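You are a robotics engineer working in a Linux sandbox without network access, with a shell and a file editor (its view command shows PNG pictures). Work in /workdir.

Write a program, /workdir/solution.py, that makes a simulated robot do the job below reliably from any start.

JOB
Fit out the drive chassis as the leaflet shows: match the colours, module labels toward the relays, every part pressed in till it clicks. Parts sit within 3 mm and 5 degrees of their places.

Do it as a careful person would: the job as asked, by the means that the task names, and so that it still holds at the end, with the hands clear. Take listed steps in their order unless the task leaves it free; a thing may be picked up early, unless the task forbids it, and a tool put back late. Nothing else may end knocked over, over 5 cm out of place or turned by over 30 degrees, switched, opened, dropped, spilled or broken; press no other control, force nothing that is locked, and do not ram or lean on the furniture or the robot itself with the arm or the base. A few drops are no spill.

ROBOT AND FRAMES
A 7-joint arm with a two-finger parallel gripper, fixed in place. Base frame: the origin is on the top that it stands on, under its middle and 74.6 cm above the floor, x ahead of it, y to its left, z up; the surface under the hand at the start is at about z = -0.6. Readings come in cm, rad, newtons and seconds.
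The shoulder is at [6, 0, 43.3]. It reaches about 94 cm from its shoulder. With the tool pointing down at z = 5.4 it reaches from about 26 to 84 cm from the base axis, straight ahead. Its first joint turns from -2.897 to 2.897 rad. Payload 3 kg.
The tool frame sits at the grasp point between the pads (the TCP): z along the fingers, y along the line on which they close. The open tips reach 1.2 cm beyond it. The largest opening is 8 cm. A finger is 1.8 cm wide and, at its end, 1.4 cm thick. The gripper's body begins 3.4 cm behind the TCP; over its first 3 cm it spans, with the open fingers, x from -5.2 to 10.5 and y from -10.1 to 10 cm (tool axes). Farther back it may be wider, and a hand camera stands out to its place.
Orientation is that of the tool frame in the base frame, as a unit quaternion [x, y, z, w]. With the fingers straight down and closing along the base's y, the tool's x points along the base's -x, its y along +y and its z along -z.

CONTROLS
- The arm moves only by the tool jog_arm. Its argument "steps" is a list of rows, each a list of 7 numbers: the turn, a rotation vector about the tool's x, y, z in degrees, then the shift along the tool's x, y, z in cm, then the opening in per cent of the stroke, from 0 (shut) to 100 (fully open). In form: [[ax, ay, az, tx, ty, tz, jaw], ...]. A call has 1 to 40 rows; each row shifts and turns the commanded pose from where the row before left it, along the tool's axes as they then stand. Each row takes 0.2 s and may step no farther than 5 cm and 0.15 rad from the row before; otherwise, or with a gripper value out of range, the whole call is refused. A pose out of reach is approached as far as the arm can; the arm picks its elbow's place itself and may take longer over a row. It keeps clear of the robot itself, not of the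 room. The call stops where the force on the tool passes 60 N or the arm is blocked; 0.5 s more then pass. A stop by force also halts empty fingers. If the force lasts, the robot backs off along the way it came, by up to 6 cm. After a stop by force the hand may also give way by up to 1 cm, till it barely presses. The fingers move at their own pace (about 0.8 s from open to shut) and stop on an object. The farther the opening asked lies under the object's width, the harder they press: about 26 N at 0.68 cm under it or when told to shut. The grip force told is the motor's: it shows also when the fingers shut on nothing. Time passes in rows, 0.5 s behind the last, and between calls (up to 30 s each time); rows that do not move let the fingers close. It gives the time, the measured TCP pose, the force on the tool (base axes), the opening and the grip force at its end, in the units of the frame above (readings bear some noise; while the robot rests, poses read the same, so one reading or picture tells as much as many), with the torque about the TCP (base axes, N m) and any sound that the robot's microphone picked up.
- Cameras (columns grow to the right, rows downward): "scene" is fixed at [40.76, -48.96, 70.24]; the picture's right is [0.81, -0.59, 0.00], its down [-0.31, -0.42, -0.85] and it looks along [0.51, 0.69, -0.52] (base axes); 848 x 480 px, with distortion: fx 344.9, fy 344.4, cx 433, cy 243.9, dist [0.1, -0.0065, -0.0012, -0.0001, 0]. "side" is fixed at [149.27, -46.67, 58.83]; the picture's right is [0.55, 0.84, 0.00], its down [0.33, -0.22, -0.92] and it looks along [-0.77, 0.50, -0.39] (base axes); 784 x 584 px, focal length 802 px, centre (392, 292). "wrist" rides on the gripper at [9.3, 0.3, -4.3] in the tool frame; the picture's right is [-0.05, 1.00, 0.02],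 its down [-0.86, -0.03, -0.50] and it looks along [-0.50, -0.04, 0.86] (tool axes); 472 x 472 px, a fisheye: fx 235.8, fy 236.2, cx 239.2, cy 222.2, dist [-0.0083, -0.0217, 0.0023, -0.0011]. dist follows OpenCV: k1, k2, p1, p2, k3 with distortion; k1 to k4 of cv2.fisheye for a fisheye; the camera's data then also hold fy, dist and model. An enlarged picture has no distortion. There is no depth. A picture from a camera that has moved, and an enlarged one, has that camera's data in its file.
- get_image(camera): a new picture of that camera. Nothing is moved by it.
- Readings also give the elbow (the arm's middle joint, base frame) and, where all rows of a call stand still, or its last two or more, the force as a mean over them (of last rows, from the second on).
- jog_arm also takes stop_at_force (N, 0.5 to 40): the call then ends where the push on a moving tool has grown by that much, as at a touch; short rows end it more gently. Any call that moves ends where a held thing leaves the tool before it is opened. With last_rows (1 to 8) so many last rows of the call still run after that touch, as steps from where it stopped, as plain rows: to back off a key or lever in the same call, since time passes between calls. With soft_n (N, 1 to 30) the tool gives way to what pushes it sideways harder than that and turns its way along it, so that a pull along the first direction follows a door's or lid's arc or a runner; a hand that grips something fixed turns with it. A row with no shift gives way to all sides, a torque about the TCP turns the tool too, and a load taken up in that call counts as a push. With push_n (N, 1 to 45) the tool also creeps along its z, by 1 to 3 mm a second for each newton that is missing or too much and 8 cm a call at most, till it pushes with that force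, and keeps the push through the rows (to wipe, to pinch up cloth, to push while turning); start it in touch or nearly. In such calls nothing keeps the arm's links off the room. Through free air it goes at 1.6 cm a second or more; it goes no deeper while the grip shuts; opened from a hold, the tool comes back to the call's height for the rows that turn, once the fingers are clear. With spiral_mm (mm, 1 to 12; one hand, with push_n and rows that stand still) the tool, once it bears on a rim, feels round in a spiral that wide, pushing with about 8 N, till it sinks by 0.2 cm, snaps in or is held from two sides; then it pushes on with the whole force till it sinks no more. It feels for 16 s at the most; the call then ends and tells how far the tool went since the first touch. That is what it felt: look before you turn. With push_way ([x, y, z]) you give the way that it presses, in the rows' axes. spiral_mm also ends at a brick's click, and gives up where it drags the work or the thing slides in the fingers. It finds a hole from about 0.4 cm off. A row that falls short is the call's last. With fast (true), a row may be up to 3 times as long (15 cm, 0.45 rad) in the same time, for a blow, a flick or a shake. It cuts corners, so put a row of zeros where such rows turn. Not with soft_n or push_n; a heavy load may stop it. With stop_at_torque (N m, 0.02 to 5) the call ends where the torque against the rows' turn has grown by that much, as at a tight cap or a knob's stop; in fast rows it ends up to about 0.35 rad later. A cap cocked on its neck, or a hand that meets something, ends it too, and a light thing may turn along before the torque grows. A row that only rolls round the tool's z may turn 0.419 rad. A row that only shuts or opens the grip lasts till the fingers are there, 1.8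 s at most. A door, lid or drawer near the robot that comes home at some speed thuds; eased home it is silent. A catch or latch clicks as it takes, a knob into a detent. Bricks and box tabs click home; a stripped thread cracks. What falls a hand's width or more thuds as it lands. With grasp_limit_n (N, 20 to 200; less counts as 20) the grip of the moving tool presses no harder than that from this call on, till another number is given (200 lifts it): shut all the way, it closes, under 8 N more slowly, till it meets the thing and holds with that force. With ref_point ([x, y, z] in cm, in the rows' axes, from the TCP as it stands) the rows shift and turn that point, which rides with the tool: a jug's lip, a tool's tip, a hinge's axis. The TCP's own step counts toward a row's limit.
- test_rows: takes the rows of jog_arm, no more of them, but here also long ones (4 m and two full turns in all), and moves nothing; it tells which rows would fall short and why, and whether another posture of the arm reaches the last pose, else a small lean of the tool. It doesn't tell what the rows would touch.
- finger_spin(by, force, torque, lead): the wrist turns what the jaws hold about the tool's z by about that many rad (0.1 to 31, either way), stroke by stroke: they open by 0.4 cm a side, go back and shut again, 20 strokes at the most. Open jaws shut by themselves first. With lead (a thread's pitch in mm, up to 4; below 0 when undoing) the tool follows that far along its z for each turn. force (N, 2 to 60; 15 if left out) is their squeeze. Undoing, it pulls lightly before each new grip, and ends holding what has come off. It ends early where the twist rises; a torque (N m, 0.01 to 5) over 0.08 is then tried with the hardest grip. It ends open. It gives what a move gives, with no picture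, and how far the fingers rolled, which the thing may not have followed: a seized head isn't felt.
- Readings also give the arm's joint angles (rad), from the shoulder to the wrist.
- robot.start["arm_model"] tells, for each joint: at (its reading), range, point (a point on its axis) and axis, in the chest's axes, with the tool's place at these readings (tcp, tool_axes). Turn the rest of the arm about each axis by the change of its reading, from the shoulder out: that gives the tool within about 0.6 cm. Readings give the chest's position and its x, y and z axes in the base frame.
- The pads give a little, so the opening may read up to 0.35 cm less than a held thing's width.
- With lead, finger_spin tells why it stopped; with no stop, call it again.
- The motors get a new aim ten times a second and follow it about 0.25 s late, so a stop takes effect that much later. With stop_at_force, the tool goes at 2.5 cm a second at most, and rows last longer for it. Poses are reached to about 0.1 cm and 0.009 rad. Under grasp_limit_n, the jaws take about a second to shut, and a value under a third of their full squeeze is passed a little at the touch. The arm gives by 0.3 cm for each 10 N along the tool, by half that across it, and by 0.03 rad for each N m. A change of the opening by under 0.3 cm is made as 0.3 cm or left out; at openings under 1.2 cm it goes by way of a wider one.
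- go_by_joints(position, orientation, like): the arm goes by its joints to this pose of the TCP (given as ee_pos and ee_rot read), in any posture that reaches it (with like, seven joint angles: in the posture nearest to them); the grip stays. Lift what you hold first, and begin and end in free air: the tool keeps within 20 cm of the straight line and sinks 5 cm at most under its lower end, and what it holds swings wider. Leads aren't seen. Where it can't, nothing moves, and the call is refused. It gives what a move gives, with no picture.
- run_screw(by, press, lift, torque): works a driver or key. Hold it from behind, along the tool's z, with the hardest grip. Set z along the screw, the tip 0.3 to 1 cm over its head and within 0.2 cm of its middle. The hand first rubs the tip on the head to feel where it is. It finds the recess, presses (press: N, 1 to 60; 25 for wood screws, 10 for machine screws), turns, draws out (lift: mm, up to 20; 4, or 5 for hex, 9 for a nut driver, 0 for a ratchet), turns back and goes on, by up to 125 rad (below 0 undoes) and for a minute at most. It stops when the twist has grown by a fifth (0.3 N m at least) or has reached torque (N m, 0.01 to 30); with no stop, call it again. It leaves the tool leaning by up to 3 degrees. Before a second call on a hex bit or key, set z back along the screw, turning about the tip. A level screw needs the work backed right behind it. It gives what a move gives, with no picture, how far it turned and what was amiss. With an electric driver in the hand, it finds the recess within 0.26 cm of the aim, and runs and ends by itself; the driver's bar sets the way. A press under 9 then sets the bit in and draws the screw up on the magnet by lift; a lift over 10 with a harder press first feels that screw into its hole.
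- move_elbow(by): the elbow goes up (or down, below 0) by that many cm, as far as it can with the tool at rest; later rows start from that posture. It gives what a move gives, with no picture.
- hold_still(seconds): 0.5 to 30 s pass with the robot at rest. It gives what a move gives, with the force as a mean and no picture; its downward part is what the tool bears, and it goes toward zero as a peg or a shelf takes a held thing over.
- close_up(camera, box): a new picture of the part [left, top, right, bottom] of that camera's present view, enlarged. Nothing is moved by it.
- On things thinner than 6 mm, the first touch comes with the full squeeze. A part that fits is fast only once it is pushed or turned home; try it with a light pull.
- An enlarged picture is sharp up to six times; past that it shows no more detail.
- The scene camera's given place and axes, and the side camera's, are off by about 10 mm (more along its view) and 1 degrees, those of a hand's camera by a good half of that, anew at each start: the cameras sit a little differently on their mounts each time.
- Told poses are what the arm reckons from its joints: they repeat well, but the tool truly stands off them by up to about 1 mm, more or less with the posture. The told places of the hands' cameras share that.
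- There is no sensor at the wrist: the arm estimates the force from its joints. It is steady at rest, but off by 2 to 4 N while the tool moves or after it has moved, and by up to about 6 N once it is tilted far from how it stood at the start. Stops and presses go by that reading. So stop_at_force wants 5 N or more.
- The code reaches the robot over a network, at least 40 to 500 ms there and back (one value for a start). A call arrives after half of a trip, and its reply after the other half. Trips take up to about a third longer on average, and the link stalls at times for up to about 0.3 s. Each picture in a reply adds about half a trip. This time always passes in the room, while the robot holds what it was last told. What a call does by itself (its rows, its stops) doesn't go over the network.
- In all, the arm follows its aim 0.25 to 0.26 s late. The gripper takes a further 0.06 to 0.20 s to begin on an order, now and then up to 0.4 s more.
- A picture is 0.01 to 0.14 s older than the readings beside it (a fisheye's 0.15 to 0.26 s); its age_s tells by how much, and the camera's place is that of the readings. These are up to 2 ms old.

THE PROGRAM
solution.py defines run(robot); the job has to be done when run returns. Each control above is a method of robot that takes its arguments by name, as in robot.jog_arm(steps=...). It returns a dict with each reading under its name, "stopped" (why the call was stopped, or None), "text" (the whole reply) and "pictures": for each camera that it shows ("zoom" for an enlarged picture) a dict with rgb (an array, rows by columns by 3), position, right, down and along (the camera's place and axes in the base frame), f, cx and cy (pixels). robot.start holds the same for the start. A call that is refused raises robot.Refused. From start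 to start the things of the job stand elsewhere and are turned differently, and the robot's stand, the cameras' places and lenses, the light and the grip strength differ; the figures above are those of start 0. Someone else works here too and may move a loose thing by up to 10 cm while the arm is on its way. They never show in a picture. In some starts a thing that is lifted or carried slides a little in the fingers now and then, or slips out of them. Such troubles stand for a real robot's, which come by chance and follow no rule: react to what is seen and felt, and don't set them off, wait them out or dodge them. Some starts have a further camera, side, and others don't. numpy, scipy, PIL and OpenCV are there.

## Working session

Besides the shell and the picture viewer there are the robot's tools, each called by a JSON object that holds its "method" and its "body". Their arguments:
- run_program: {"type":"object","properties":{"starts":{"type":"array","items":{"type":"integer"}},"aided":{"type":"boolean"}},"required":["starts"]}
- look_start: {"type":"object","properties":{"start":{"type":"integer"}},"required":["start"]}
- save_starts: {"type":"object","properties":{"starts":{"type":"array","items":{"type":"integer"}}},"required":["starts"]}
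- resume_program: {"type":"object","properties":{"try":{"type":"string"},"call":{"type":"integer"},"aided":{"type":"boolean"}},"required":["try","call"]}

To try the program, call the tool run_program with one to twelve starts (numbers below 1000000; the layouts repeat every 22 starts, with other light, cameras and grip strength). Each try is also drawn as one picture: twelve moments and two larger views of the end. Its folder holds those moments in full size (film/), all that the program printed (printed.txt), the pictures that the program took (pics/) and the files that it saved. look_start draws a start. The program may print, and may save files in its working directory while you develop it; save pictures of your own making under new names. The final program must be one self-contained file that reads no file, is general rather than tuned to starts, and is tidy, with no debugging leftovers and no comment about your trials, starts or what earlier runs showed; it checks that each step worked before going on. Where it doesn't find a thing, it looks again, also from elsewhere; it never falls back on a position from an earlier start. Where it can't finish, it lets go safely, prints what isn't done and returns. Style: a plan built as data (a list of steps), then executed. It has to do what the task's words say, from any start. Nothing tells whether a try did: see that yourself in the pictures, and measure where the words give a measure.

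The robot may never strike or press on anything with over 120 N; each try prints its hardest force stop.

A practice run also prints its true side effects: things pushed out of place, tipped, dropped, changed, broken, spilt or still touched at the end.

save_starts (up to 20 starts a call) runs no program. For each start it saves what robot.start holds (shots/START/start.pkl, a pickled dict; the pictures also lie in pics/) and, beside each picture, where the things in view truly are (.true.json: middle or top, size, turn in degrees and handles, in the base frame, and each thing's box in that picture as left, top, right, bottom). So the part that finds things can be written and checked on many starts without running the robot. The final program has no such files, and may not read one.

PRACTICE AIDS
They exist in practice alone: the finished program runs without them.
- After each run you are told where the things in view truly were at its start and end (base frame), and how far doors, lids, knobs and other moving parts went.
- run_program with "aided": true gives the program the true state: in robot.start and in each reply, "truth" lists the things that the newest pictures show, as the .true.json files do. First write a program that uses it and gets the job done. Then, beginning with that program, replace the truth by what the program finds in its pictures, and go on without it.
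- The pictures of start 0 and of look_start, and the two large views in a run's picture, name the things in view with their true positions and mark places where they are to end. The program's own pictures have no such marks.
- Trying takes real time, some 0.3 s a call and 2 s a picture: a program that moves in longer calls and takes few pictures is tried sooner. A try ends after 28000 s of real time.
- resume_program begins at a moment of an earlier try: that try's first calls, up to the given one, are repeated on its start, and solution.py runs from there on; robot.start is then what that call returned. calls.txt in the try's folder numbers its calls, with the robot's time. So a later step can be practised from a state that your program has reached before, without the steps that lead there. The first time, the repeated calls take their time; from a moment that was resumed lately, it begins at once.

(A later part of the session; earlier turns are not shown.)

```bash
cd /workdir/dev; cat src/85_handling.py src/90_job.py
```

```text
# ---------------------------------------------------------------- taking, putting and pressing

CRUISE, CARRY = 8.5, 3.0
RUN_UP = 1.6
GIVE = 0.02
HARDEST_PUSH = 48
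PAD_FIRMNESS = 50
OFFSETS = [(0, 0, 0), (0, 0, 0), (0.16, 0, 0), (-0.16, 0, 0), (0, 0.16, 0), (0, -0.16, 0), (0, 0, 3), (0, 0, -3)]


class Handler:
    """Carries out the moves of one part, and checks each of them by sight and by touch."""

    def __init__(self, bench, part):
        self.bench, self.arm, self.part = bench, bench.arm, part
        self.radius = np.linalg.norm(part.shape.high) + 1.2
        self.grip = None
        self.fresh_grip = False
        self.taken_at = None
        self.heading_for = None
        self.pressed = False
        self.shunned = []
        self.former_places = []

    @property
    def riders(self):
        return hand_boxes(max(self.arm.width, self.arm.opening)) + self.arm.load

    def ground(self):
        """What the hand keeps above. It carries a part low, so that it can't fall far, but wide of all other parts."""
        bench = self.bench
        if not self.grip or any(part.T is None for part in bench.parts):
            return slab(bench.table + CRUISE)
        ground = slab(bench.table + CARRY)
        for other in bench.parts:
            if other is not self.part:
                berth = other.shape.high[1] + (2 if other.seated else 10)
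                top = min(other.boxes().reach(Z).max(), bench.table + CRUISE)
                ground += Boxes(pose(at=(*other.T[:2, 3], top - 5)), (berth, berth, 5))
        return ground

    def above(self, tool):
        """The pose over this one at which the hand and its load are clear of the work."""
        bench, tools = self.bench, shifted(tool, np.outer(np.arange(0, 16, 0.5), Z))
        work = bench.things(self.part, bench.leaflet)[len(ROBOT_STAND.poses):] + self.ground()
        return tools[np.argmax(room_for(self.riders, tools, work, 1.5).min(1))]

    def reach_over(self, goal, height):
        """Goes at least so high above the goal, in a posture that can come straight down. Tells whether it could."""
        arm, bench, above = self.arm, self.bench, self.above(shifted(goal, height * Z))
        posture, cost = arm.model.postures(goal[None], bench.obstacles(self.part), arm.joints, (above - goal)[2, 3])
        posture, reached = arm.model.solve(above[None], posture[0], 3)
        obstacles = bench.things(self.part if self.grip else None) + self.ground()
        return np.isfinite(cost[0]) and reached[0] and arm.travel(above, obstacles, posture[0])

    def hover(self, goal):
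        """Goes to above the goal. Where no way leads there, it seeks one from higher up."""
        arm, self.heading_for = self.arm, goal
        while not any(self.reach_over(goal, height) for height in (5, 10)):
            higher = shifted(arm.aim, np.outer(range(1, 6), Z))
            room = room_for(self.riders, higher, self.bench.things(self.part)).min()
            if room < 0.3 or arm.aim[2, 3] > self.bench.table + 20:
                raise Setback("the arm can't get there")
            arm.glide(higher[-1], 1.2)
        arm.settle()

    def rise(self):
        arm = self.arm
        arm.glide(shifted(arm.aim, 2 * Z), 0.4)
        arm.glide(self.above(shifted(arm.aim, 3 * Z)), 1.2)

    def draw_in(self):
        """Brings the part in from far out, where it would be lost if it fell."""
        arm, bench = self.arm, self.bench
        out = (arm.aim[:3, 3] - arm.model.shoulder) * (1, 1, 0)
        goal = self.above(shifted(arm.aim, (EASY_REACH + 7) * unit(out) - out))
        posture, reached = arm.model.solve(goal[None], arm.joints, 3)
        if np.linalg.norm(out) > EASY_REACH + 15 and reached[0]:
            arm.travel(goal, bench.things(self.part) + self.ground(), posture[0])

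    def touch_down(self, goal, beyond):
        """Comes down gently to the goal and a little beyond, till it touches. Gives the height left."""
        self.arm.jog(shifted(goal, -beyond * Z), 0.12, stop_at_force=7)
        if self.grip and not self.arm.holding:
            raise Setback("it slipped out")
        return self.arm.tool[2, 3] - goal[2, 3]

    def sight(self, views):
        """Takes another picture of the part where it rests. Gives how far it is from where it was thought to be."""
        bench, part, expected = self.bench, self.part, self.part.T
        views.append(self.arm.close_view(expected[:3, 3], self.radius))
        T, score = bench.track(part, expected, views, LEVEL)
        if score < 0.55 or evidence(part.shape, T, views[-1:], bench.things(part)) < -5:
            raise Setback("it doesn't lie where it did")
        part.T = bench.right_way_round(part, T, views)
        distance, angle = gap(part.T, expected)
        upright_cell = part.kind == "battery" and part.T[2, 2] * expected[2, 2] > 0.9
        if distance > 0.6 or angle > 4 and not upright_cell:
            self.heading_for = None
            raise Setback("it has moved")
        return part.T[:3, 3] - expected[:3, 3]

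    def approach(self, goal, height):
        """Comes to this height over a pose at the part, looking twice where the part is. Gives the corrected pose."""
        views = []
        self.hover(goal)
        goal = shifted(goal, self.sight(views))
        self.arm.glide(shifted(goal, (height + 0.3) * Z), 0.5, stop_at_force=12)
        goal = shifted(goal, self.sight(views))
        self.arm.glide(shifted(goal, height * Z), 0.3)
        return goal

    def hold(self, T):
        """Notes that the part is in the hand, at this pose."""
        self.part.T = T
        self.grip = replace(self.grip, tools=inverse(T) @ self.arm.tool)
        self.arm.load = self.part.shape.solids.moved(inverse(self.grip.tools))

    def take(self, grip):
        arm, part, goal = self.arm, self.part, self.part.T @ grip.tools
        arm.grip(grip.openings)
        goal = self.approach(goal, part.boxes().reach(Z).max() + self.riders[:6].moved(goal).reach(-Z).max() + 0.2)
        arm.jog(goal, 0.25, stop_at_force=8)
        if gap(arm.tool, goal)[0] > 0.35:
            raise Setback("the fingers met something")
        arm.grip(0)
        narrowest = grip.widths - 0.5 if grip.areas else 0.3
        if not narrowest < arm.width < grip.widths + 0.15:
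            arm.grip(grip.openings)
            raise Setback("the grip didn't take")
        self.grip, self.taken_at, self.fresh_grip, self.pressed = grip, goal, grip.areas > 0, False
        T = nudged(part.T, np.r_[np.cross(part.T[:3, :3] @ nearest_face(grip.tools[:3, 1]), arm.tool[:3, 1]), 0 * Z])
        self.hold(shifted(T, -arm.tool[:3, 1] * (inverse(arm.tool) @ T @ grip.tools)[1, 3]))
        self.rise()
        self.draw_in()

    def measure(self):
        """Looks at how the part sits in the fingers. It counts as having slid only if that fits clearly better."""
        arm, bench, part = self.arm, self.bench, self.part
        if not arm.holding:
            raise Setback("it slipped out")
        expected = arm.tool @ inverse(self.grip.tools)
        views = [arm.close_view(expected[:3, 3], self.radius)]
        T, score = max((bench.fit_part(part, expected, views, REACHES[first:], hinged(0 * Z, PAD_FIRMNESS))
                        for first in (4, 3)), key=lambda fit: fit[1])
        if score < 0.86:
            slid = bench.track(part, expected, views, hinged(arm.tool[:3, 1], PAD_FIRMNESS))
            if slid[1] > score + 0.1:
                T, score = slid
        if score < 0.55:
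            raise Setback("it can't be made out in the fingers")
        self.hold(T)

    def aim_for(self, move, views):
        """Looks at the part in the fingers and at the move's holder. Gives the tool's pose and opening at the end."""
        arm, holder = self.arm, move.holder
        self.measure()
        if holder:
            views.append(arm.close_view(move.T[:3, 3], 5 if holder.kind == "module" else 9))
            views[-1].hand += arm.load.moved(arm.tool).grown(0.15)
            move.T = self.bench.refit(holder, views, self.part) @ move.T
        goal, obstacles = move.T @ self.grip.tools, self.bench.obstacles(self.part)
        for leeway in (0, 0.25):
            openings, costs = best_openings(goal[None], self.grip.widths[None], LEAVING, obstacles.grown(-leeway))
            if np.isfinite(costs[0]):
                return goal, openings[0]
        self.fresh_grip = False
        raise Setback("it has slid too far in the fingers")

    def ease_off(self, rest):
        """Takes a push back as far as the force over its value at rest allows, so that it never becomes a pull."""
        arm = self.arm
        slack = pose(arm.aim[:3, :3], arm.tool[:3, 3] - 0.12 * Z)
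        for _ in range(3):
            left, allowed = (slack - arm.aim)[2, 3], 0.035 * (arm.force - rest)[2]
            if min(left, allowed) > 0.08:
                arm.jog(shifted(slack, min(allowed - left, 0) * Z), 0.4)
        arm.aim = slack

    def push(self, goal, hardest):
        """Pushes straight down in short steps till the part has clicked and bears. Tells whether it got to the goal.

        The grip stays light while the part may snap forward, so that it can give; it tightens near the goal.
        """
        arm, rest = self.arm, self.arm.force
        rim = FOOT_LENGTH[self.part.kind] * self.bench.scale - 0.12
        for _ in range(34):
            force, height = arm.force - rest, arm.tool[2, 3] - goal[2, 3]
            if force[2] > min(hardest, 10 if arm.clicked else hardest if height < rim else 18) or height < -1.6:
                break
            step = GIVE * force * (1, 1, 0) - (0.25 if force[2] < 12 else 0.15) * Z
            stopped = arm.jog(shifted(arm.aim, step), grasp_limit_n=GRIP_FORCE + int(100 * np.clip(0.3 - height, 0, 1)))
            if stopped and not arm.clicked:
                break
        self.ease_off(rest)
        return arm.clicked or arm.tool[2, 3] - goal[2, 3] < 0.25

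    def put(self, move):
        """Sets the part down, or presses it into its hole, and lets go of it."""
        arm, part, views = self.arm, self.part, []
        seating = move.holder is part.holder
        height = 3.0 if seating and part.kind == "module" else 1.7
        self.hover(move.T @ self.grip.tools)
        goal, opening = self.aim_for(move, views)
        for across, along, yaw in OFFSETS:
            arm.glide(shifted(goal, (height + 0.7) * Z), 0.5, stop_at_force=15)
            goal, opening = self.aim_for(move, views)
            goal = nudged(goal, np.r_[yaw * DEG * Z, across * np.cross(goal[:3, 1], Z) + along * goal[:3, 1]])
            arm.glide(shifted(goal, height * Z), 0.2)
            goal = shifted(goal, (arm.aim[:3, 3] - arm.tool[:3, 3]) * (0.5, 0.5, 0))
            arm.glide(shifted(goal, (height - 0.3) * Z), 0.2)
            arm.clicked = False
            left = self.touch_down(goal, 0.6)
            if not seating and abs(left) < 0.35 or move.holder and self.push(goal, HARDEST_PUSH if seating else 6):
                return self.let_go(opening)
        raise Setback("it didn't come down where it should")

    def let_go(self, opening):
        self.part.T = self.arm.tool @ inverse(self.grip.tools)
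        self.grip, self.arm.load = None, Boxes()
        self.arm.grip(opening)

    def touch(self, tool):
        """Brings the shut fingertips down on the part, at about this pose. Gives the pose at which they bear on it."""
        self.arm.grip(0)
        if self.touch_down(self.approach(tool, 1.5), 0.7) < -0.5:
            raise Setback("it isn't under the fingers")
        return pose(self.arm.aim[:3, :3], self.arm.tool[:3, 3])

    def drag(self, tool, way):
        """Slides the part along this way under the fingertips, and finds it again. Far out, the arm gives more."""
        arm, part, origin = self.arm, self.part, self.part.T[:3, 3]
        first = self.touch(tool)
        reach = np.linalg.norm((first[:3, 3] - arm.model.shoulder)[:2])
        depth = np.interp(reach, (EASY_REACH, 78), (0.3, 0.7 if part.kind == "module" else 0.4))
        self.former_places += [origin, origin + way]
        for step in np.linspace(0, way, int(np.linalg.norm(way)) + 2):
            sunk = first[2, 3] - arm.tool[2, 3]
            aim = shifted(first, step - (sunk + depth) * Z)
            if sunk > 0.8 * part.shape.high.min() or arm.jog(aim, 0.4, stop_at_force=9 + 30 * depth):
                break
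        part.T = shifted(part.T, 0.9 * (arm.tool - first)[:3, 3])
        self.rise()
        self.bench.find(part, origin)

    def push_tray(self, place):
        """Pushes a tray by its side toward this place, as far as the way is free, and finds it again."""
        arm, bench, tray = self.arm, self.bench, self.part
        steps = np.linspace(0, (place - tray.T[:3, 3]) * (1, 1, 0), 21)
        room = room_for(tray.shape.solids, shifted(tray.T, steps), bench.things(tray, *bench.parts)).min(1)
        way, onward = steps[np.minimum.accumulate(room) > min(0, room[0]) - 0.1][-1], unit(steps[-1])
        behind = tray.T[:3, 3] + Z - 30 * onward
        side = behind + tray.boxes().first_hit(behind, onward[None])[0] * onward
        tools = pose(leaning_axes([(0, 0), (-20, 0), (20, 0)], 15), side + Z - (RUN_UP + 1.4) * onward)
        costs = tightness(tools, np.zeros(len(tools)), bench.obstacles())
        for at in (shifted(tools, step) for step in np.linspace(0, way + RUN_UP * onward, 4)):
            costs += tightness(at, np.zeros(len(at)), bench.obstacles(tray))
            costs += arm.model.postures(at, bench.obstacles(), lift=10)[1]
        if np.isinf(costs.min()):
            raise Setback(f"the {tray.name} is out of reach")
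        goal = tools[costs.argmin()]
        arm.grip(0)
        self.hover(goal)
        if not arm.jog(goal, 0.3, stop_at_force=8):
            arm.jog(shifted(goal, way + RUN_UP * onward), 0.3, stop_at_force=20)
            tray.T = shifted(tray.T, max(0, (arm.tool - goal)[:3, 3] @ onward - RUN_UP) * onward)
            arm.jog(shifted(arm.aim, -onward), 0.3)
        self.rise()
        bench.follow_trays(tray.T[:3, 3])

    def press(self):
        """Presses the part, which stands in the mouth of its seat, home with the fingertips."""
        tools, costs = Planner(self.bench, self.part, self.shunned).touches()
        if np.isfinite(costs).any():
            first = self.touch(tools[costs.argmin()])
            self.arm.clicked = False
            self.push(shifted(first, -0.4 * Z), HARDEST_PUSH)
            self.rise()
        self.pressed = True
        self.check_seated()

    def check_seated(self):
        """Looks whether the part stays in its seat: from where the hand is, and in doubt from other places."""
        part, bench, clicked = self.part, self.bench, self.arm.clicked
        T, score = bench.track(part, part.T, [self.arm.close_view(part.T[:3, 3], self.radius)], LEVEL)
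        if not (clicked and score > 0.6 and part.at_seat(T) and part.at_seat(part.T)):
            bench.look_over(bench.chassis)
            bench.find(part)
        part.seated = (clicked or self.pressed) and part.at_seat(part.T)

    def carry_out(self, move):
        if not self.grip:
            self.take(move.grip)
        self.put(move)
        self.part.T = move.T
        self.rise()
        if move.holder is self.part.holder:
            self.check_seated()

    def advance(self, seating):
        """Makes the part's next move. Tells whether there was one."""
        part = self.part
        if part.T is None:
            self.bench.find(part)
        if seating and not self.grip and not self.pressed and part.at_seat(part.T, proud=0.6):
            self.press()
            return True
        planner = Planner(self.bench, part, self.shunned)
        grips = self.grip[None] if self.grip else planner.picks()
        awkwardness = 0 if self.grip else grips.costs.min(initial=NO_GRIP)
        if drag := awkwardness > AWKWARD and planner.drag(awkwardness, self.former_places):
            self.drag(*drag)
        elif move := planner.choose(grips, seating):
            self.carry_out(move)
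        elif self.grip:
            raise Setback("there is nowhere to put it")
        return bool(drag or move)

    def work_loose(self):
        """Drags the part to any new place or, if that promises little, lifts it out askew. Tells whether it could."""
        planner = Planner(self.bench, self.part, self.shunned)
        drag = planner.drag(np.inf, self.former_places)
        stuck = not drag or len(self.former_places) > 6 or planner.rests_on(self.bench.chassis)
        if grip := stuck and planner.askew_pick():
            self.take(grip)
            self.set_aside()
            self.bench.find(self.part)
        elif drag:
            self.drag(*drag)
        return bool(grip or drag)

    def set_aside(self):
        """Sets the part down close by, else where it was taken or, failing that, where the hand is."""
        arm = self.arm
        self.part.T = arm.tool @ inverse(self.grip.tools)
        refuge = Planner(self.bench, self.part, self.shunned).refuge(self.grip)
        goal = self.taken_at if refuge is None else refuge
        try:
            self.hover(goal)
            arm.jog(shifted(goal, 3 * Z), 0.5, stop_at_force=10)
        finally:
            arm.settle()
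            if arm.holding:
                arm.jog(shifted(arm.aim, (goal - arm.aim)[2, 3] * Z), 0.2, stop_at_force=7)
            self.let_go(self.grip.openings)
        self.rise()

    def recover(self):
        """After a setback: takes the hand up, and goes on with the same grip once or else finds the part again."""
        arm, bench, part = self.arm, self.bench, self.part
        arm.settle()
        if self.grip and not arm.holding:
            self.let_go(0)
            part.T = shifted(part.T, (1 - bench.obstacles(part).first_hit(part.T[:3, 3], -Z[None]).clip(0, 40)) * Z)
        elif self.heading_for is not None:
            self.shunned.append(self.heading_for)
        self.heading_for = None
        if gap(self.above(arm.aim), arm.aim)[0] > 0.1:
            self.rise()
        if self.grip and self.fresh_grip:
            self.fresh_grip = False
            return self.measure()
        if self.grip:
            self.set_aside()
            bench.resurvey(SURVEY)
            bench.review()
        bench.find(part)


# ---------------------------------------------------------------- the job

MODULE_COLOURS, FUSE_COLOURS = ("white", "orange", "yellow", "teal"), ("red", "blue")
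MOST_MOVES, MOST_SETBACKS = 24, 10
TRAY_LEEWAY = 3.0
TROUBLES = (Setback, ValueError, IndexError)  # the last two come of measurements that are empty or degenerate


def kit(chassis, module_colours, fuse_colours):
    """The parts in the leaflet's order."""
    modules = [Thing(f"{colour} module", "module", colour, chassis, (x, MODULE_Y, 4.8))
               for colour, x in zip(module_colours, MODULE_X)]
    plugs = [Thing(f"{module.colour} plug", "plug", module.colour, module, PLUG_ON_MODULE) for module in modules]
    relays = [Thing(f"relay K{i}", "relay", "grey", chassis, (x, FRONT_Y, 3.78)) for i, x in enumerate(RELAY_X, 1)]
    fuses = [Thing(f"{colour} fuse", "fuse", colour, chassis, (x, FRONT_Y, 3.28))
             for colour, x in zip(fuse_colours, FUSE_X)]
    battery = Thing("battery", "battery", "purple", chassis, (BATTERY_X, FRONT_Y, 3.28))
    parts = modules + plugs + relays + fuses + [battery]
    for part in parts:
        part.shape = part_shape(chassis.shape.scale, part.kind)
    return parts


def spot(bench, part):
    if not bench.search(part, 5):
        bench.find(part)


def work_on(bench, part, done, seating=False, may_clear=True):
    """Moves the part on till done() holds, recovering from setbacks as long as there is hope."""
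    handler, setbacks, upset = Handler(bench, part), 0, False
    for move in itertools.count():
        try:
            if upset:
                handler.recover()
                upset = False
            if not handler.grip and (done() or setbacks > MOST_SETBACKS or move > MOST_MOVES):
                return
            if not (handler.advance(seating) or may_clear and move_neighbour(bench, part) or handler.work_loose()):
                raise Setback("there is no way to take it")
        except TROUBLES as why:
            print(f"{part.name}: {why}")
            setbacks, upset = setbacks + (4 if part.T is None else 1), True
            if setbacks > MOST_SETBACKS + 3:
                return


def move_neighbour(bench, part):
    """Moves aside a loose part that keeps the hand from this one. Tells whether there was one."""
    if blocker := Planner(bench, part).blocker():
        first = blocker.T
        work_on(bench, blocker, lambda: blocker.T is None or gap(blocker.T, first)[0] > 6, may_clear=False)
        return blocker.T is None or gap(blocker.T, first)[0] > 1
    return False


def clear_away(bench, part):
    work_on(bench, part, lambda: part.T is None or not Planner(bench, part).in_the_way())


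def seat(bench, part):
    work_on(bench, part, lambda: part.seated or not part.holder.seated, seating=True)


def fit(bench, part):
    """Seats the part. Should its holder come out meanwhile, that is seated again first."""
    if part.holder.seated:
        seat(bench, part)
        if not part.holder.seated:
            seat(bench, part.holder)
            seat(bench, part)


def put_back(bench, tray, place):
    """Returns a tray to its place, if a dragged part has taken it along."""
    if np.linalg.norm(tray.T[:3, 3] - place) > TRAY_LEEWAY:
        Handler(bench, tray).push_tray(place)
    if np.linalg.norm(tray.T[:3, 3] - place) > TRAY_LEEWAY:
        raise Setback(f"the {tray.name} isn't back in its place")


def withdraw(bench):
    """Opens the hand and takes it well above the work."""
    arm = bench.arm
    arm.jog(shifted(arm.aim, 6 * Z))
    arm.grip(Arm.STROKE)
    if not any(bench.go_to_station(*station) for station in SURVEY):
        raise Setback("the hand couldn't be taken away")


def perform(step, *arguments):
    """Carries out a step of the plan, a second time if need be. Tells whether it went through."""
    for _ in range(2):
        try:
            step(*arguments)
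            return True
        except TROUBLES as why:
            print(f"{step.__name__}: {why}")
    return False


def plan_for(parts, trays):
    """The job's steps. Parts that are in already are passed over in the second round of fitting."""
    plainest_first = sorted(parts, key=lambda part: (part.colour not in TINTS, -part.shape.high.prod()))
    spotting = [(spot, part) for part in plainest_first]
    clearing = [(clear_away, part) for part in parts[1:]]
    fitting = [*((fit, part) for part in parts), (Bench.review,)]
    tidying = [(put_back, tray, tray.T[:3, 3]) for tray in trays]
    return [(Bench.map_bench,), *spotting, *clearing, *fitting, *fitting, *tidying, (withdraw,)]


def run(robot):
    bench = Bench(Arm(robot))
    if not perform(Bench.find_fixtures, bench):
        print("Not done: no part is fitted.")
        return
    bench.parts = kit(bench.chassis, bench.read_labels(MODULE_LABELS, MODULE_COLOURS),
                      bench.read_labels(FUSE_LABELS, FUSE_COLOURS))
    for step, *arguments in plan_for(bench.parts, bench.trays):
        perform(step, bench, *arguments)
    missing = [part.name for part in bench.parts if not part.seated]
    print("Not done: " + ", ".join(missing) if missing else "All parts are in.")
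```

```bash
cd /workdir/dev; cat src/60_parts.py; cat src/70_scene.py
```

```text
# ---------------------------------------------------------------- finding the parts

TINTS = {
    "yellow": [(56, 0.35), (54, 0.55), (48, 0.75)],
    "orange": [(29, 0.37), (30, 0.55), (24, 0.75)],
    "red": [(357, 0.45), (2, 0.65), (5, 0.85)],
    "teal": [(187, 0.46), (186, 0.6), (185, 0.78)],
    "blue": [(225, 0.66), (225, 0.8)],
    "purple": [(250, 0.58)],
    "neutral": [(0, 0.0), (207, 0.11), (212, 0.24)],
}


def chroma(hue, saturation):
    return saturation * np.exp(1j * DEG * hue)


class Palette:
    """Tells the parts' colours from each other and from the mat and the trays, by hue and saturation."""

    def __init__(self, white, mat, tray):
        self.white, self.mat = 255 * white / white.mean(), mat
        self.tints = {name: [chroma(*tint) for tint in tints] for name, tints in TINTS.items()}
        self.tints.update(mat=[self.split(mat)[0]], tray=[self.split(tray)[0]])

    def split(self, rgb):
        column = (rgb / self.white).astype(np.float32).reshape(-1, 1, 3)
        hsv = cv2.cvtColor(column, cv2.COLOR_RGB2HSV).reshape(rgb.shape)
        return chroma(hsv[..., 0], hsv[..., 1]), hsv[..., 2]

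    def likeness(self, colour, rgb):
        """From 0 to 1, how much the pixels look like the colour."""
        if not rgb.size:
            return np.zeros(rgb.shape[:-1])
        tint, value = self.split(rgb)
        away = {name: np.min([np.abs(tint - t) for t in tints], 0) for name, tints in self.tints.items()}
        own = away.pop(colour if colour in away else "neutral")
        darkest = {"white": 0.4, "grey": 0.2, "blue": 0.22}.get(colour, 0.15)
        lead = np.min(list(away.values()), 0) - own
        return np.clip(0.5 + 10 * lead, 0, 1) * np.clip(2 * value / darkest - 1.5, 0, 1)

    def balanced(self, rgb):
        """A picture's pixels without its own colour cast, going by the mat among them."""
        for _ in range(2):
            mat = rgb[::7][self.likeness("mat", rgb[::7]) > 0.1]
            gain = self.mat / np.median(mat, 0) if len(mat) > 100 else np.ones(3)
            rgb = rgb * (gain / gain.mean()).astype(np.float32)
        return rgb

    def fits(self, colour, rgb, shares):
        """From 0 to 1, how well a surface fits the colour. Where it mirrors the mat or a tray, it tells nothing."""
        mirrored = self.likeness("mat", rgb) + self.likeness("tray", rgb)
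        return min(1, shares @ (2 * self.likeness(colour, rgb) + 0.7 * mirrored))


def body_colours(shape, T, views, screens):
    """What the views show on the shape's visible body, and each sample's share of it."""
    body = shape.skin[shape.paint == "body"]
    points, normals = apply(T, body[:, :3]), body[:, 3:] @ T[:3, :3].T
    screens, colours, weights = screens + shape.solids.grown(-0.06).moved(T), [], []
    for view in views:
        pixels = view.project(points)
        colours.append(sample(view.rgb, pixels))
        weights.append(dot(normals, unit(view.eye - points)).clip(0) * view.shows(pixels)
                       * ((screens + view.hand).first_hit(view.eye, points - view.eye) > 1))
    return np.concatenate(colours), np.concatenate(weights) / (np.sum(weights) + 1)


def directions(count):
    """Unit vectors spread evenly over the sphere."""
    z, angle = np.linspace(1, -1, count), 2.39996 * np.arange(count)
    return np.c_[np.sqrt(1 - z ** 2) * np.cos(angle), np.sqrt(1 - z ** 2) * np.sin(angle), z]


def orientations(kind, resting):
    """Orientations to try: those on one of its faces, or all. Only a module has a front and a back."""
    ups = np.array([Z, -Z, X, Y, -X, -Y]) if resting else directions(110)
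    ups = ups if kind == "module" else ups[ups[:, 0] + ups[:, 1] >= 0]
    return np.concatenate([with_up(up, np.arange(0, 360, 10 if resting else 15)) for up in ups])


ASPECTS = directions(150)


@cache
def aspects(shape):
    """For each direction of view, the weights of the shape's edge points and of its skin points."""
    inner, edges, skins = shape.solids.grown(-0.06), [], []
    for eye in 20 * ASPECTS:
        points, _, weight = shape.edges_from(eye)
        edges.append(~shape.fine * weight * (inner.first_hit(eye, points - eye) > 1))
        points, normals = shape.skin[:, :3], shape.skin[:, 3:]
        skins.append(dot(normals, unit(eye - points)).clip(0) * (inner.first_hit(eye, points - eye) > 1))
    return np.array(edges), np.array(skins)


def votes(shape, turns, centre, offsets, view, likeness):
    """How well the view's edges and colours speak for the shape, as orientations by offsets from the centre."""
    cell, side = 1.3 * shape.spacing, 56
    sight, distance = unit(view.eye - centre), np.linalg.norm(view.eye - centre)
    axes = with_up(sight, [0])[0]
    ticks = (np.arange(side) - side // 2) * cell
    pixels = view.project(centre + ticks[None, :, None] * axes[0] + ticks[:, None, None] * axes[1])
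    blur = 0.45 * cell * view.resolution(centre)
    laid = sample(cv2.GaussianBlur(view.rgb.astype(np.float32), (0, 0), blur), pixels)
    edges = doubled_edges(laid)
    layers = np.dstack([edges.real, edges.imag, 2 * likeness(laid) - 1]).astype(np.float32)
    layers = cv2.GaussianBlur(layers, (0, 0), 0.6)

    def cells(points):
        at = np.round(points[..., :2] * distance / (distance - points[..., 2:]) / cell).astype(int)
        return 3 * (at[..., 1] * side + at[..., 0])

    seen, count = axes @ turns, layers.size
    edge_weight, skin_weight = (weights[(seen[:, 2] @ ASPECTS.T).argmax(1)] for weights in aspects(shape))
    row, line = np.nonzero(edge_weight[:, ::2])
    at, along = (dot(seen[row], shape.lines[2 * line, None, k:k + 3]) for k in (0, 3))
    tangent = along[:, 0] + 1j * along[:, 1]
    doubled = edge_weight[row, 2 * line] * tangent ** 2 / (np.abs(tangent) + 1e-6)
    skin_weight = skin_weight * np.select([shape.paint == "body", shape.paint == "black"], [1, -0.5])
    skin_row, spot = np.nonzero(skin_weight)
    columns = np.r_[cells(at), cells(at) + 1, cells(dot(seen[skin_row], shape.skin[spot, None, :3])) + 2]
    used, columns = np.unique(columns, return_inverse=True)
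    templates = csr_matrix((np.r_[doubled.real, doubled.imag, skin_weight[skin_row, spot]].astype(np.float32),
                            (np.r_[row, row, skin_row], columns)), (len(turns), len(used)))
    shifts, back = np.unique(cells(offsets @ axes.T), return_inverse=True)
    return (templates @ layers.ravel()[(used[:, None] + shifts + 3 * (side + 1) * (side // 2)) % count])[:, back]


def rough_poses(shape, turns, centre, views, likeness, count):
    """The best few of these orientations, each at its best place near the centre."""
    offsets = 1.5 * shape.spacing * (np.indices((17, 17, 17)).reshape(3, -1).T - 8)
    offsets = offsets[np.linalg.norm(offsets, axis=1) < 13 * shape.spacing]
    score = sum(votes(shape, turns, centre, offsets, view, likeness) for view in views)
    best, found = score.max(1), []
    for _ in range(count):
        i = best.argmax()
        found.append(pose(turns[i], centre + offsets[score[i].argmax()]))
        best[dot(turns, turns[i]).sum(1) > 1 + 2 * np.cos(28 * DEG)] = -np.inf
    return found


# ---------------------------------------------------------------- what is known of the bench

# Stations to look from: the camera's bearing and distance from the shoulder, and the hand's yaw and pitch.
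SURVEY = ([(bearing, 46, 0, 25) for bearing in (-10, 22, 54, 86)]
          + [(bearing, 58, 180, 34) for bearing in (74, 44, 14, -16)])
WIDER_SURVEY = [(bearing, 44, 90, 10) for bearing in (-45, -10, 25, 60, 95)]
REACHES = (0.8, 0.55, 0.4, 0.25, 0.15, 0.1, 0.07)


def slab(top):
    return Boxes(pose(at=(0, 0, top - 20)), (300, 300, 20))


class Bench:
    """Finds the fixtures and chooses places to look from."""

    def __init__(self, arm):
        self.arm = arm
        self.scale = 0.965
        self.fixtures = [Thing(kind, kind, seated=True) for kind in ("leaflet", "chassis", *TRAY_SLOTS)]
        self.leaflet, self.chassis, *self.trays = self.fixtures
        self.parts = []
        self.overview = []
        self.palette = None
        self.maps = {}
        self.from_edge = None
        self.resize(1.0)

    @property
    def table(self):
        return self.leaflet.T[2, 3]

    def resize(self, factor):
        self.scale *= factor
        self.leaflet.shape, self.chassis.shape = leaflet_shape(), chassis_shape(self.scale)
        for tray in self.trays:
            tray.shape = tray_shape(self.scale, tray.kind)

    def things(self, *left_out):
        return sum((thing.boxes() for thing in self.fixtures + self.parts
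                    if thing.T is not None and thing not in left_out), ROBOT_STAND)

    def obstacles(self, *left_out):
        return self.things(*left_out) + slab(self.table)

    def planned(self):
        """The room that the modules take up once they and their plugs are in."""
        block = Shape(self.scale, 1.0)
        block.solid(2 * MODULE_X[-1] + 2.6, span(MODULE_Y, 6.4), (0, 8.0))
        block.solid(2 * MODULE_X[-1] + 1.6, span(MODULE_Y + PLUG_ON_MODULE[1], 3.2), (0, 9.9))
        return block.solids.moved(self.chassis.T)

    def go_to_station(self, bearing, radius, yaw, pitch):
        """Takes the camera to a place high above the bench. Tells whether it got there."""
        arm, known = self.arm, all(thing.T is not None for thing in self.fixtures)
        obstacles = self.things() + slab(self.table + 10) if known else ROBOT_STAND + slab(29)
        eye = arm.model.shoulder * (1, 1, 0) + radius * heading(bearing * DEG) + 52 * Z
        return arm.travel(arm.with_camera_at(eye, arm.facing_down(eye, yaw, pitch)), obstacles)

    def sweep(self, stations):
        """Pictures of the whole bench from these stations."""
        arm, views = self.arm, []
        for station in stations:
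            foot, way = arm.model.shoulder * (1, 1, 0), heading(station[0] * DEG)
            if self.go_to_station(*station):
                arm.settle()
                views += [arm.wide_view(), arm.close_view(foot + 40 * way, 20), arm.close_view(foot + 70 * way, 25)]
        return views

    def search_fixtures(self, views, features):
        """The fixtures' rough poses."""
        def fits(thing, guesses, screens):
            return [fit_pose(thing.shape, T, views, screens, (1.0, 0.7, 0.5), LEVEL) for T in guesses]

        def merit(choice):
            overlaps = sum(gap(A, B)[0] < 15 for (A, _), (B, _) in itertools.combinations(choice, 2))
            return sum(agreement for _, agreement in choice) - overlaps

        leaflet = max(fits(self.leaflet, locate_leaflet(features), ROBOT_STAND), key=lambda fit: fit[1])[0]
        tall = ROBOT_STAND + self.leaflet.shape.solids.moved(leaflet)
        options = [fits(thing, locate(thing.shape, views, tall), tall) for thing in self.fixtures[1:]]
        return [leaflet] + [T for T, _ in max(itertools.product(*options), key=merit)]

    def place_fixtures(self, views):
        """Calibrates the camera on the views and finds the fixtures in them. Tells whether all are there."""
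        arm = self.arm
        arm.mount_error, features = triangulate(views)
        arm.joint_errors = np.zeros(7)
        arm.correct(views)
        found = self.search_fixtures(views, features)
        table = np.median([T[2, 3] for T in found[1:]])
        for thing, T in zip(self.fixtures, found):
            thing.T = shifted(T, (table - T[2, 3]) * Z)
        for reach in np.geomspace(1.6, 0.08, 22):
            self.resize(adjust(self.fixtures, views, arm, reach))
        return all(self.agreement(thing, views) > 0.7 for thing in self.fixtures)

    def agreement(self, thing, views):
        return fit_pose(thing.shape, thing.T, views, self.things(thing), (0.5,), LEVEL)[1]

    def find_fixtures(self):
        self.arm.jog(shifted(self.arm.aim, Z * max(0, 42 - self.arm.tool[2, 3])), 4)
        for stations in (SURVEY, WIDER_SURVEY):
            self.overview += self.sweep(stations)
            if self.place_fixtures(self.overview) and self.place_fixtures(self.overview + self.chassis_views()):
                return self.learn_palette()
        raise Setback("the chassis, a tray or the leaflet wasn't found")

    def relocate(self, holder, T):
        """Gives a thing a new pose, and moves along what is seated in it. Gives the change."""
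        change, carried = T @ inverse(holder.T), [holder]
        for thing in carried:
            thing.T = change @ thing.T
            carried += [part for part in self.parts if part.seated and part.holder is thing]
        return change

    def refit(self, holder, views, held=None):
        """Fits a level thing anew, near where it was. Gives the change of its pose."""
        screens = self.things(holder, held).near(holder.T[:3, 3], 30)
        fits = [fit_pose(holder.shape, holder.T, views, screens, REACHES[first:], LEVEL) for first in (4, 2, 0)]
        T, agreement = max(fits, key=lambda fit: fit[1])
        if agreement < (0.75 if holder in self.trays else 0.5):
            raise Setback(f"the {holder.name} isn't where it was")
        return self.relocate(holder, T)

    def follow_fixtures(self, views):
        """Follows fixtures that views of the whole bench show at a new place."""
        def slide(thing, T):
            self.relocate(thing, shifted(T, (thing.T - T)[2, 3] * Z))

        if any(self.agreement(thing, views) < 0.7 for thing in self.fixtures):
            for thing, T in zip(self.fixtures, self.search_fixtures(views, triangulate(views)[1])):
                slide(thing, T)
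        for tray in self.trays:
            slide(tray, fit_pose(tray.shape, tray.T, views, self.things(tray), (1.2, *REACHES[:4]), LEVEL)[0])

    def resurvey(self, stations):
        """Looks over the whole bench again. Follows fixtures that were moved, and forgets parts that are gone."""
        views = self.sweep(stations)
        if stations is SURVEY:
            self.follow_fixtures(views)
        for part in self.parts:
            if part.T is not None and not part.seated:
                rgb, shares = body_colours(part.shape, part.T, views, self.things(part))
                if shares @ self.palette.likeness(part.colour, rgb) < 0.15:
                    part.T = None
        self.map_colours(views)

    def viewpoints(self, point, distance, leans):
        """Tool poses from which the camera sees the point, and the directions from the point to it."""
        arm = self.arm
        sights = np.array([Z] + [unit(Z + slope * heading(angle * DEG))
                                 for slope in (0.35, 0.7) for angle in range(0, 360, 30)])
        rivals = [part for part in self.parts if part.T is not None and np.linalg.norm(part.T[:3, 3] - point) < 1.5]
        sights = sights[(self.things(*rivals).first_hit(point, sights) > distance) | (sights[:, 2] == 1)]
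        axes = np.array([arm.facing_down(point, yaw, *lean) for yaw in range(0, 360, 45) for lean in leans])
        sight, axis = (index.ravel() for index in np.indices((len(sights), len(axes))))
        looking = -(sights[sight, None] @ axes[axis])[:, 0]
        clear = (looking @ arm.mount[:3, 2] > np.cos(33 * DEG)) & (looking[:, 0] > -0.55)
        return arm.with_camera_at(point + distance * sights[sight[clear]], axes[axis[clear]]), sights[sight[clear]]

    def visit(self, tools, costs):
        """Takes the arm to the cheapest of these poses above the work that it can reach. Gives its index, or None."""
        arm, obstacles = self.arm, self.things() + slab(self.table + 8)
        roomy = np.flatnonzero(room_for(hand_boxes(arm.width) + arm.load, tools, obstacles).min(1) > 1.5)
        order = roomy[np.argsort(costs[roomy])]
        for chosen in np.split(order, range(40, len(order), 40)) if len(order) else ():
            postures, strain = arm.model.postures(tools[chosen], obstacles, arm.joints)
            for i in np.argsort(costs[chosen] + strain)[:min(3, np.isfinite(strain).sum())]:
                if arm.travel(tools[chosen[i]], obstacles, postures[i]):
                    arm.settle()
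                    return chosen[i]
        return None

    def chassis_views(self):
        """Looks at the chassis with the hand turned and leant in many ways, which fixes the calibration."""
        middle = apply(self.chassis.T, 5 * Z)
        tools, _ = self.viewpoints(middle, 21, [(0, 0), (-30, 0), (40, 0), (0, 35), (0, -35)])
        costs, views = np.zeros(len(tools)), []
        for _ in range(8):
            if (visited := self.visit(tools, costs)) is None:
                break
            costs += 4 * np.exp(dot(tools[:, :3, :3], tools[visited, :3, :3]).sum(1) - 3)
            views.append(self.arm.close_view(apply(self.chassis.T, 2 * Z), 11))
        return views

    def look_round(self, point, radius):
        """Yields close pictures of a place: from above, then from well separated directions."""
        arm = self.arm
        tools, sights = self.viewpoints(point, 20, [(0, 0), (-25, 0), (25, 0), (45, 0)])
        costs = 0.3 * (3 - dot(tools[:, :3, :3], arm.tool[:3, :3]).sum(1)) + 3 * (1 + tools[:, 2, 2])
        for steepness in itertools.chain([-20], itertools.repeat(3)):
            if (visited := self.visit(tools, costs + steepness * sights[:, 2])) is None:
                return
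            costs += 8 * np.exp(8 * (sights @ sights[visited] - 1))
            yield arm.close_view(point, radius)

    def look_over(self, fixture):
        """Fits the chassis or a tray anew to three pictures of it, and gives them."""
        views = list(itertools.islice(self.look_round(apply(fixture.T, 5 * Z), 12), 3))
        if not views:
            raise Setback(f"the {fixture.name} can't be looked at")
        self.refit(fixture, views)
        return views

    def follow_trays(self, point):
        """Looks whether a tray beside this point was pushed."""
        try:
            for tray in self.trays:
                if tray.boxes().distances(point[None]).min() < 5:
                    self.look_over(tray)
        except Setback:
            self.resurvey(SURVEY)

    def colours_at(self, points, screens):
        """What the overview shows at these points, wherever it sees them."""
        found = []
        for view in self.overview:
            pixels = view.project(points)
            seen = view.shows(pixels) & ((screens + view.hand).first_hit(view.eye, points - view.eye) > 0.995)
            found.append(sample(view.rgb, pixels[seen]))
        return np.concatenate(found)

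    def learn_palette(self):
        grid = np.array(list(itertools.product(np.arange(-20, 21), np.arange(-14, 15), [0])))
        paper = self.colours_at(apply(self.leaflet.T @ LEAFLET_FACE, grid + 15 * Y), self.things())
        paper = paper[(paper.min(1) > np.median(paper.min(1))) & (paper.max(1) < 250)]
        mat = self.colours_at(apply(self.chassis.T, 1.5 * grid), self.things())
        tray = self.colours_at(apply(self.trays[0].T, 0.4 * grid + TRAY_TOP * Z), self.things())
        self.palette = Palette(*(np.median(colours, 0) for colours in (paper, mat, tray)))

    def read_labels(self, labels, colours):
        """The colours in the order in which these labels on the chassis show them."""
        rows = [np.linspace((x - 0.4 * width, y, BOARD_TOP), (x + 0.4 * width, y, BOARD_TOP)) for x, y, width in labels]
        seen = [self.colours_at(apply(self.chassis.T, self.scale * row), self.things()) for row in rows]
        return max(itertools.permutations(colours), key=lambda order: sum(
            self.palette.likeness(colour, rgb).sum() / (len(rgb) + 1) for colour, rgb in zip(order, seen)))

    def novelty(self, view, points, rgb):
        """From 0.4 to 1, how much the view's colours at these points differ from the first picture from that place."""
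        first = min(self.overview, key=lambda other: (gap(other.camera, view.camera)[0]
                                                      + np.abs(other.centre - view.centre).sum() / 100))
        if first is view or gap(first.camera, view.camera)[0] > 1 or not len(points):
            return 1.0
        change = np.log(rgb + 20.0) - np.log(sample(first.rgb, first.project(points)) + 20.0)
        return np.clip(5 * np.abs(change - np.median(change, 0)).max(1), 0.4, 1)

    def map_colours(self, views):
        """Lays the views on the map at the heights that parts reach to, leaving out the leaflet."""
        screens = ROBOT_STAND + self.trays[0].boxes() + self.trays[1].boxes()
        self.maps = {height: [] for height in (1.3, 2.4, 3.6, 4.8, 6.4)}
        for view, (height, layers) in itertools.product(views, self.maps.items()):
            laid, weight = from_above(view, view.rgb, self.table + height, screens, self.leaflet.boxes().grown(0.3))
            seen = weight > 0.3
            novelty = self.novelty(view, np.insert(MAP_CELLS[seen], 2, self.table + height, 1), laid[seen])
            weight = weight[seen] ** 2 * (1 if view.fisheye is None else 0.3)
            layers.append((seen, self.palette.balanced(laid[seen]), weight, novelty))

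    def colour_map(self, colour, height):
        """How much of the colour each cell of the map shows, and whether it was seen."""
        total, weights = np.zeros((2,) + MAP_CELLS.shape[:2])
        for seen, rgb, weight, novelty in self.maps[height]:
            total[seen] += weight * novelty * self.palette.likeness(colour, rgb)
            weights[seen] += weight
        return total / (weights + 0.05), weights / (weights + 0.05)

    def spots(self, part, count, lost_at=None):
        """Places that have a patch of the part's colour and size and no other part, the best first."""
        size, heights = (1.7, (2.4, 6.4)) if part.kind == "module" else (0.6, (1.3, 2.4, 3.6, 4.8))
        found = []
        for height in heights:
            share, seen = self.colour_map(part.colour, height)
            middle, around, counted = (cv2.GaussianBlur(layer ** 2, (0, 0), times * size / CELL)
                                       for layer, times in ((share, 1), (share, 3), (seen, 3)))
            response = middle - 1.5 * around / (counted + 0.01)
            for cell in peaks(response, 30, 1.5):
                foot = np.array([*MAP_CELLS[cell], self.table])
                under = [thing for thing in self.fixtures if thing.boxes().distances(foot[None] + Z).min() < 0]
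                middle = 0.6 * height if part.kind == "module" else 3.0 if under or height > 3 else 1.1
                likely = 1 if lost_at is None else 1 + 4 * np.exp(-np.linalg.norm((foot - lost_at)[:2]) / 12)
                likely *= 0.2 if self.chassis in under else 1 if self.from_edge[cell] else 0.3
                if np.arctan2(foot[1], foot[0] - self.arm.model.shoulder[0]) < FARTHEST_LEFT:
                    found.append((response[cell] * likely, foot + middle * Z))
        taken, chosen = self.things(part, *self.fixtures).grown(0.3), []
        for response, point in sorted(found, key=lambda spot: -spot[0]):
            if (response > 0.002 and np.isinf(taken.first_hit(point + 60 * Z, -Z[None])[0])
                    and all(np.linalg.norm(point - other) > 1 + 2 * size for other in chosen)):
                chosen.append(point)
        return chosen[:count]

    def fit_part(self, part, T, views, reaches=None, stiffness=FREE):
        """Fits the part from this pose. Gives its pose and a score from 0 to 1 by edges, colour and support.

        Colour counts only in a free fit: the others follow a known part, often in the hand's shade.
        """
        screens = self.things(part).near(T[:3, 3], 30)
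        reaches = reaches or REACHES[0 if part.kind == "module" else 2:]
        sharpest = max(view.resolution(T[:3, 3]) for view in views)
        T, score = fit_pose(part.shape, T, views, screens, np.maximum(reaches, 1.5 / sharpest), stiffness)
        if stiffness is FREE:
            score *= self.palette.fits(part.colour, *body_colours(part.shape, T, views, screens))
        fixed = self.obstacles(part, *(other for other in self.parts if not other.seated))
        sunk = -room_for(part.shape.solids[:1], T, fixed.near(T[:3, 3], 6)).min()
        return T, score * np.clip(1.25 - sunk, 0, 1)

    def track(self, part, expected, views, stiffness=FREE):
        """Fits the part near where it is expected, from more guesses the worse it fits. Gives its pose and score."""
        def merit(fit):
            return fit[1] - np.dot(gap(fit[0], expected), (0.06, 0.002))

        def around(T, shift, angle, count):
            sight, across = unit(T[:3, 3] - views[-1].eye), self.arm.tool[:3, 1]
            ways = np.c_[[angle * across * (stiffness is not LEVEL), 0 * Z, 0 * Z],
                         [0 * Z, shift * sight, shift * np.cross(sight, across)]]
            steps = np.unique(np.array(list(itertools.product(range(-count, count + 1), repeat=3))) @ ways, axis=0)
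            return [self.fit_part(part, nudged(T, step), views, REACHES[4 - count:], stiffness) for step in steps]

        best = max((self.fit_part(part, expected, views, REACHES[first:], stiffness) for first in (4, 2, 1)), key=merit)
        for shift, enough in ((0.25, 0.86), (0.7, 0.75)):
            if best[1] < enough or gap(best[0], expected)[0] > 0.3:
                best = max([best] + around(best[0], shift, 0.4 * shift, 1), key=merit)
        if best[1] < 0.75 and self.arm.holding:
            best = max([best] + around(expected, 0.3 * part.shape.high[2], 0.2, 3), key=merit)
        return best if best[1] > 0.86 else max([best] + around(best[0], 0.3, 0.12, 1), key=merit)

    def right_way_round(self, part, T, views):
        """This pose, or one with the part's body turned end for end if that explains clearly more edges."""
        shape, screens = part.shape, self.things(part).near(T[:3, 3], 30)
        middle = pose(at=shape.skin[shape.paint == "body", 2].mean() * Z)
        best, most = T, evidence(shape, T, views, screens) + 8
        for axis in (X, Y, Z) if part.kind == "module" else (X,):
            turned, score = self.fit_part(part, T @ middle @ pose(turn(np.pi * axis)) @ inverse(middle), views)
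            if score > 0.7 and (amount := evidence(shape, turned, views, screens)) > most:
                best, most = turned, amount
        return best

    def recognise(self, part, point, views):
        """Searches the views for the part near the point, however it lies. Gives its pose and score."""
        best = pose(at=point), 0.0
        for resting in (True, False, True):
            if best[1] < 0.85:
                centre = best[0][:3, 3] if resting else point
                guesses = rough_poses(part.shape, orientations(part.kind, resting), centre, views,
                                      partial(self.palette.likeness, part.colour), 5)
                best = max([best] + [self.fit_part(part, T, views) for T in guesses], key=lambda fit: fit[1])
        return best

    def inspect(self, part, point):
        """Looks closely for the part near the point, and notes its pose. Tells whether it is there."""
        sights = self.look_round(point, np.linalg.norm(part.shape.high) + 2)
        views, T, score = list(itertools.islice(sights, 2)), None, 0
        if views and part.T is not None:
            T, score = self.fit_part(part, part.T, views)
        if views and score < 0.85:
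            T, score = max((T, score), self.recognise(part, point, views), key=lambda fit: fit[1])
        if 0.3 < score < 0.85:
            views += itertools.islice(sights, 1)
            fits = [self.recognise(part, near, views) for near in (point, T[:3, 3])]
            T, score = max(self.track(part, T, views), *fits, key=lambda fit: fit[1])
        found = score > 0.7 and room_for(part.shape.solids[:1], T, self.things(part, *self.fixtures)).min() > -0.8
        part.T = self.right_way_round(part, T, views) if found else None
        return found

    def review(self):
        """Looks over the chassis, and closely at any part that doesn't show in its seat."""
        views = self.look_over(self.chassis)
        for part in self.parts:
            if part.seated:
                T, score = self.fit_part(part, part.T, views, REACHES[2:5])
                if not (score > 0.6 and part.at_seat(T)):
                    part.seated = self.inspect(part, part.T[:3, 3]) and part.at_seat(part.T)

    def search(self, part, count, lost_at=None):
        return any(self.inspect(part, point) for point in self.spots(part, count, lost_at))

    def find(self, part, *elsewhere):
        """Finds the part where it is thought to be or at one of these points, else on new maps of the bench."""
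        lost_at = None if part.T is None else part.T[:3, 3]
        if lost_at is not None:
            self.follow_trays(lost_at)
            if any(self.inspect(part, point) for point in (lost_at, *elsewhere)):
                return
        for stations, count in ((SURVEY, 5), (WIDER_SURVEY, 8)):
            self.resurvey(stations)
            if self.search(part, count, lost_at):
                return
        raise Setback("it wasn't found")

    def map_bench(self):
        """Maps the colours of the first overview, and how far each cell is from the edge of the mat."""
        self.map_colours(self.overview)
        mat = cv2.erode((self.colour_map("mat", 1.3)[0] > 0.6).astype(np.uint8), np.ones((5, 5)))
        outline = max(cv2.findContours(mat, cv2.RETR_EXTERNAL, cv2.CHAIN_APPROX_SIMPLE)[0], key=cv2.contourArea)
        mat = cv2.fillConvexPoly(np.zeros_like(mat), cv2.convexHull(outline), 1)
        self.from_edge = CELL * cv2.distanceTransform(mat, cv2.DIST_L2, 5)
```

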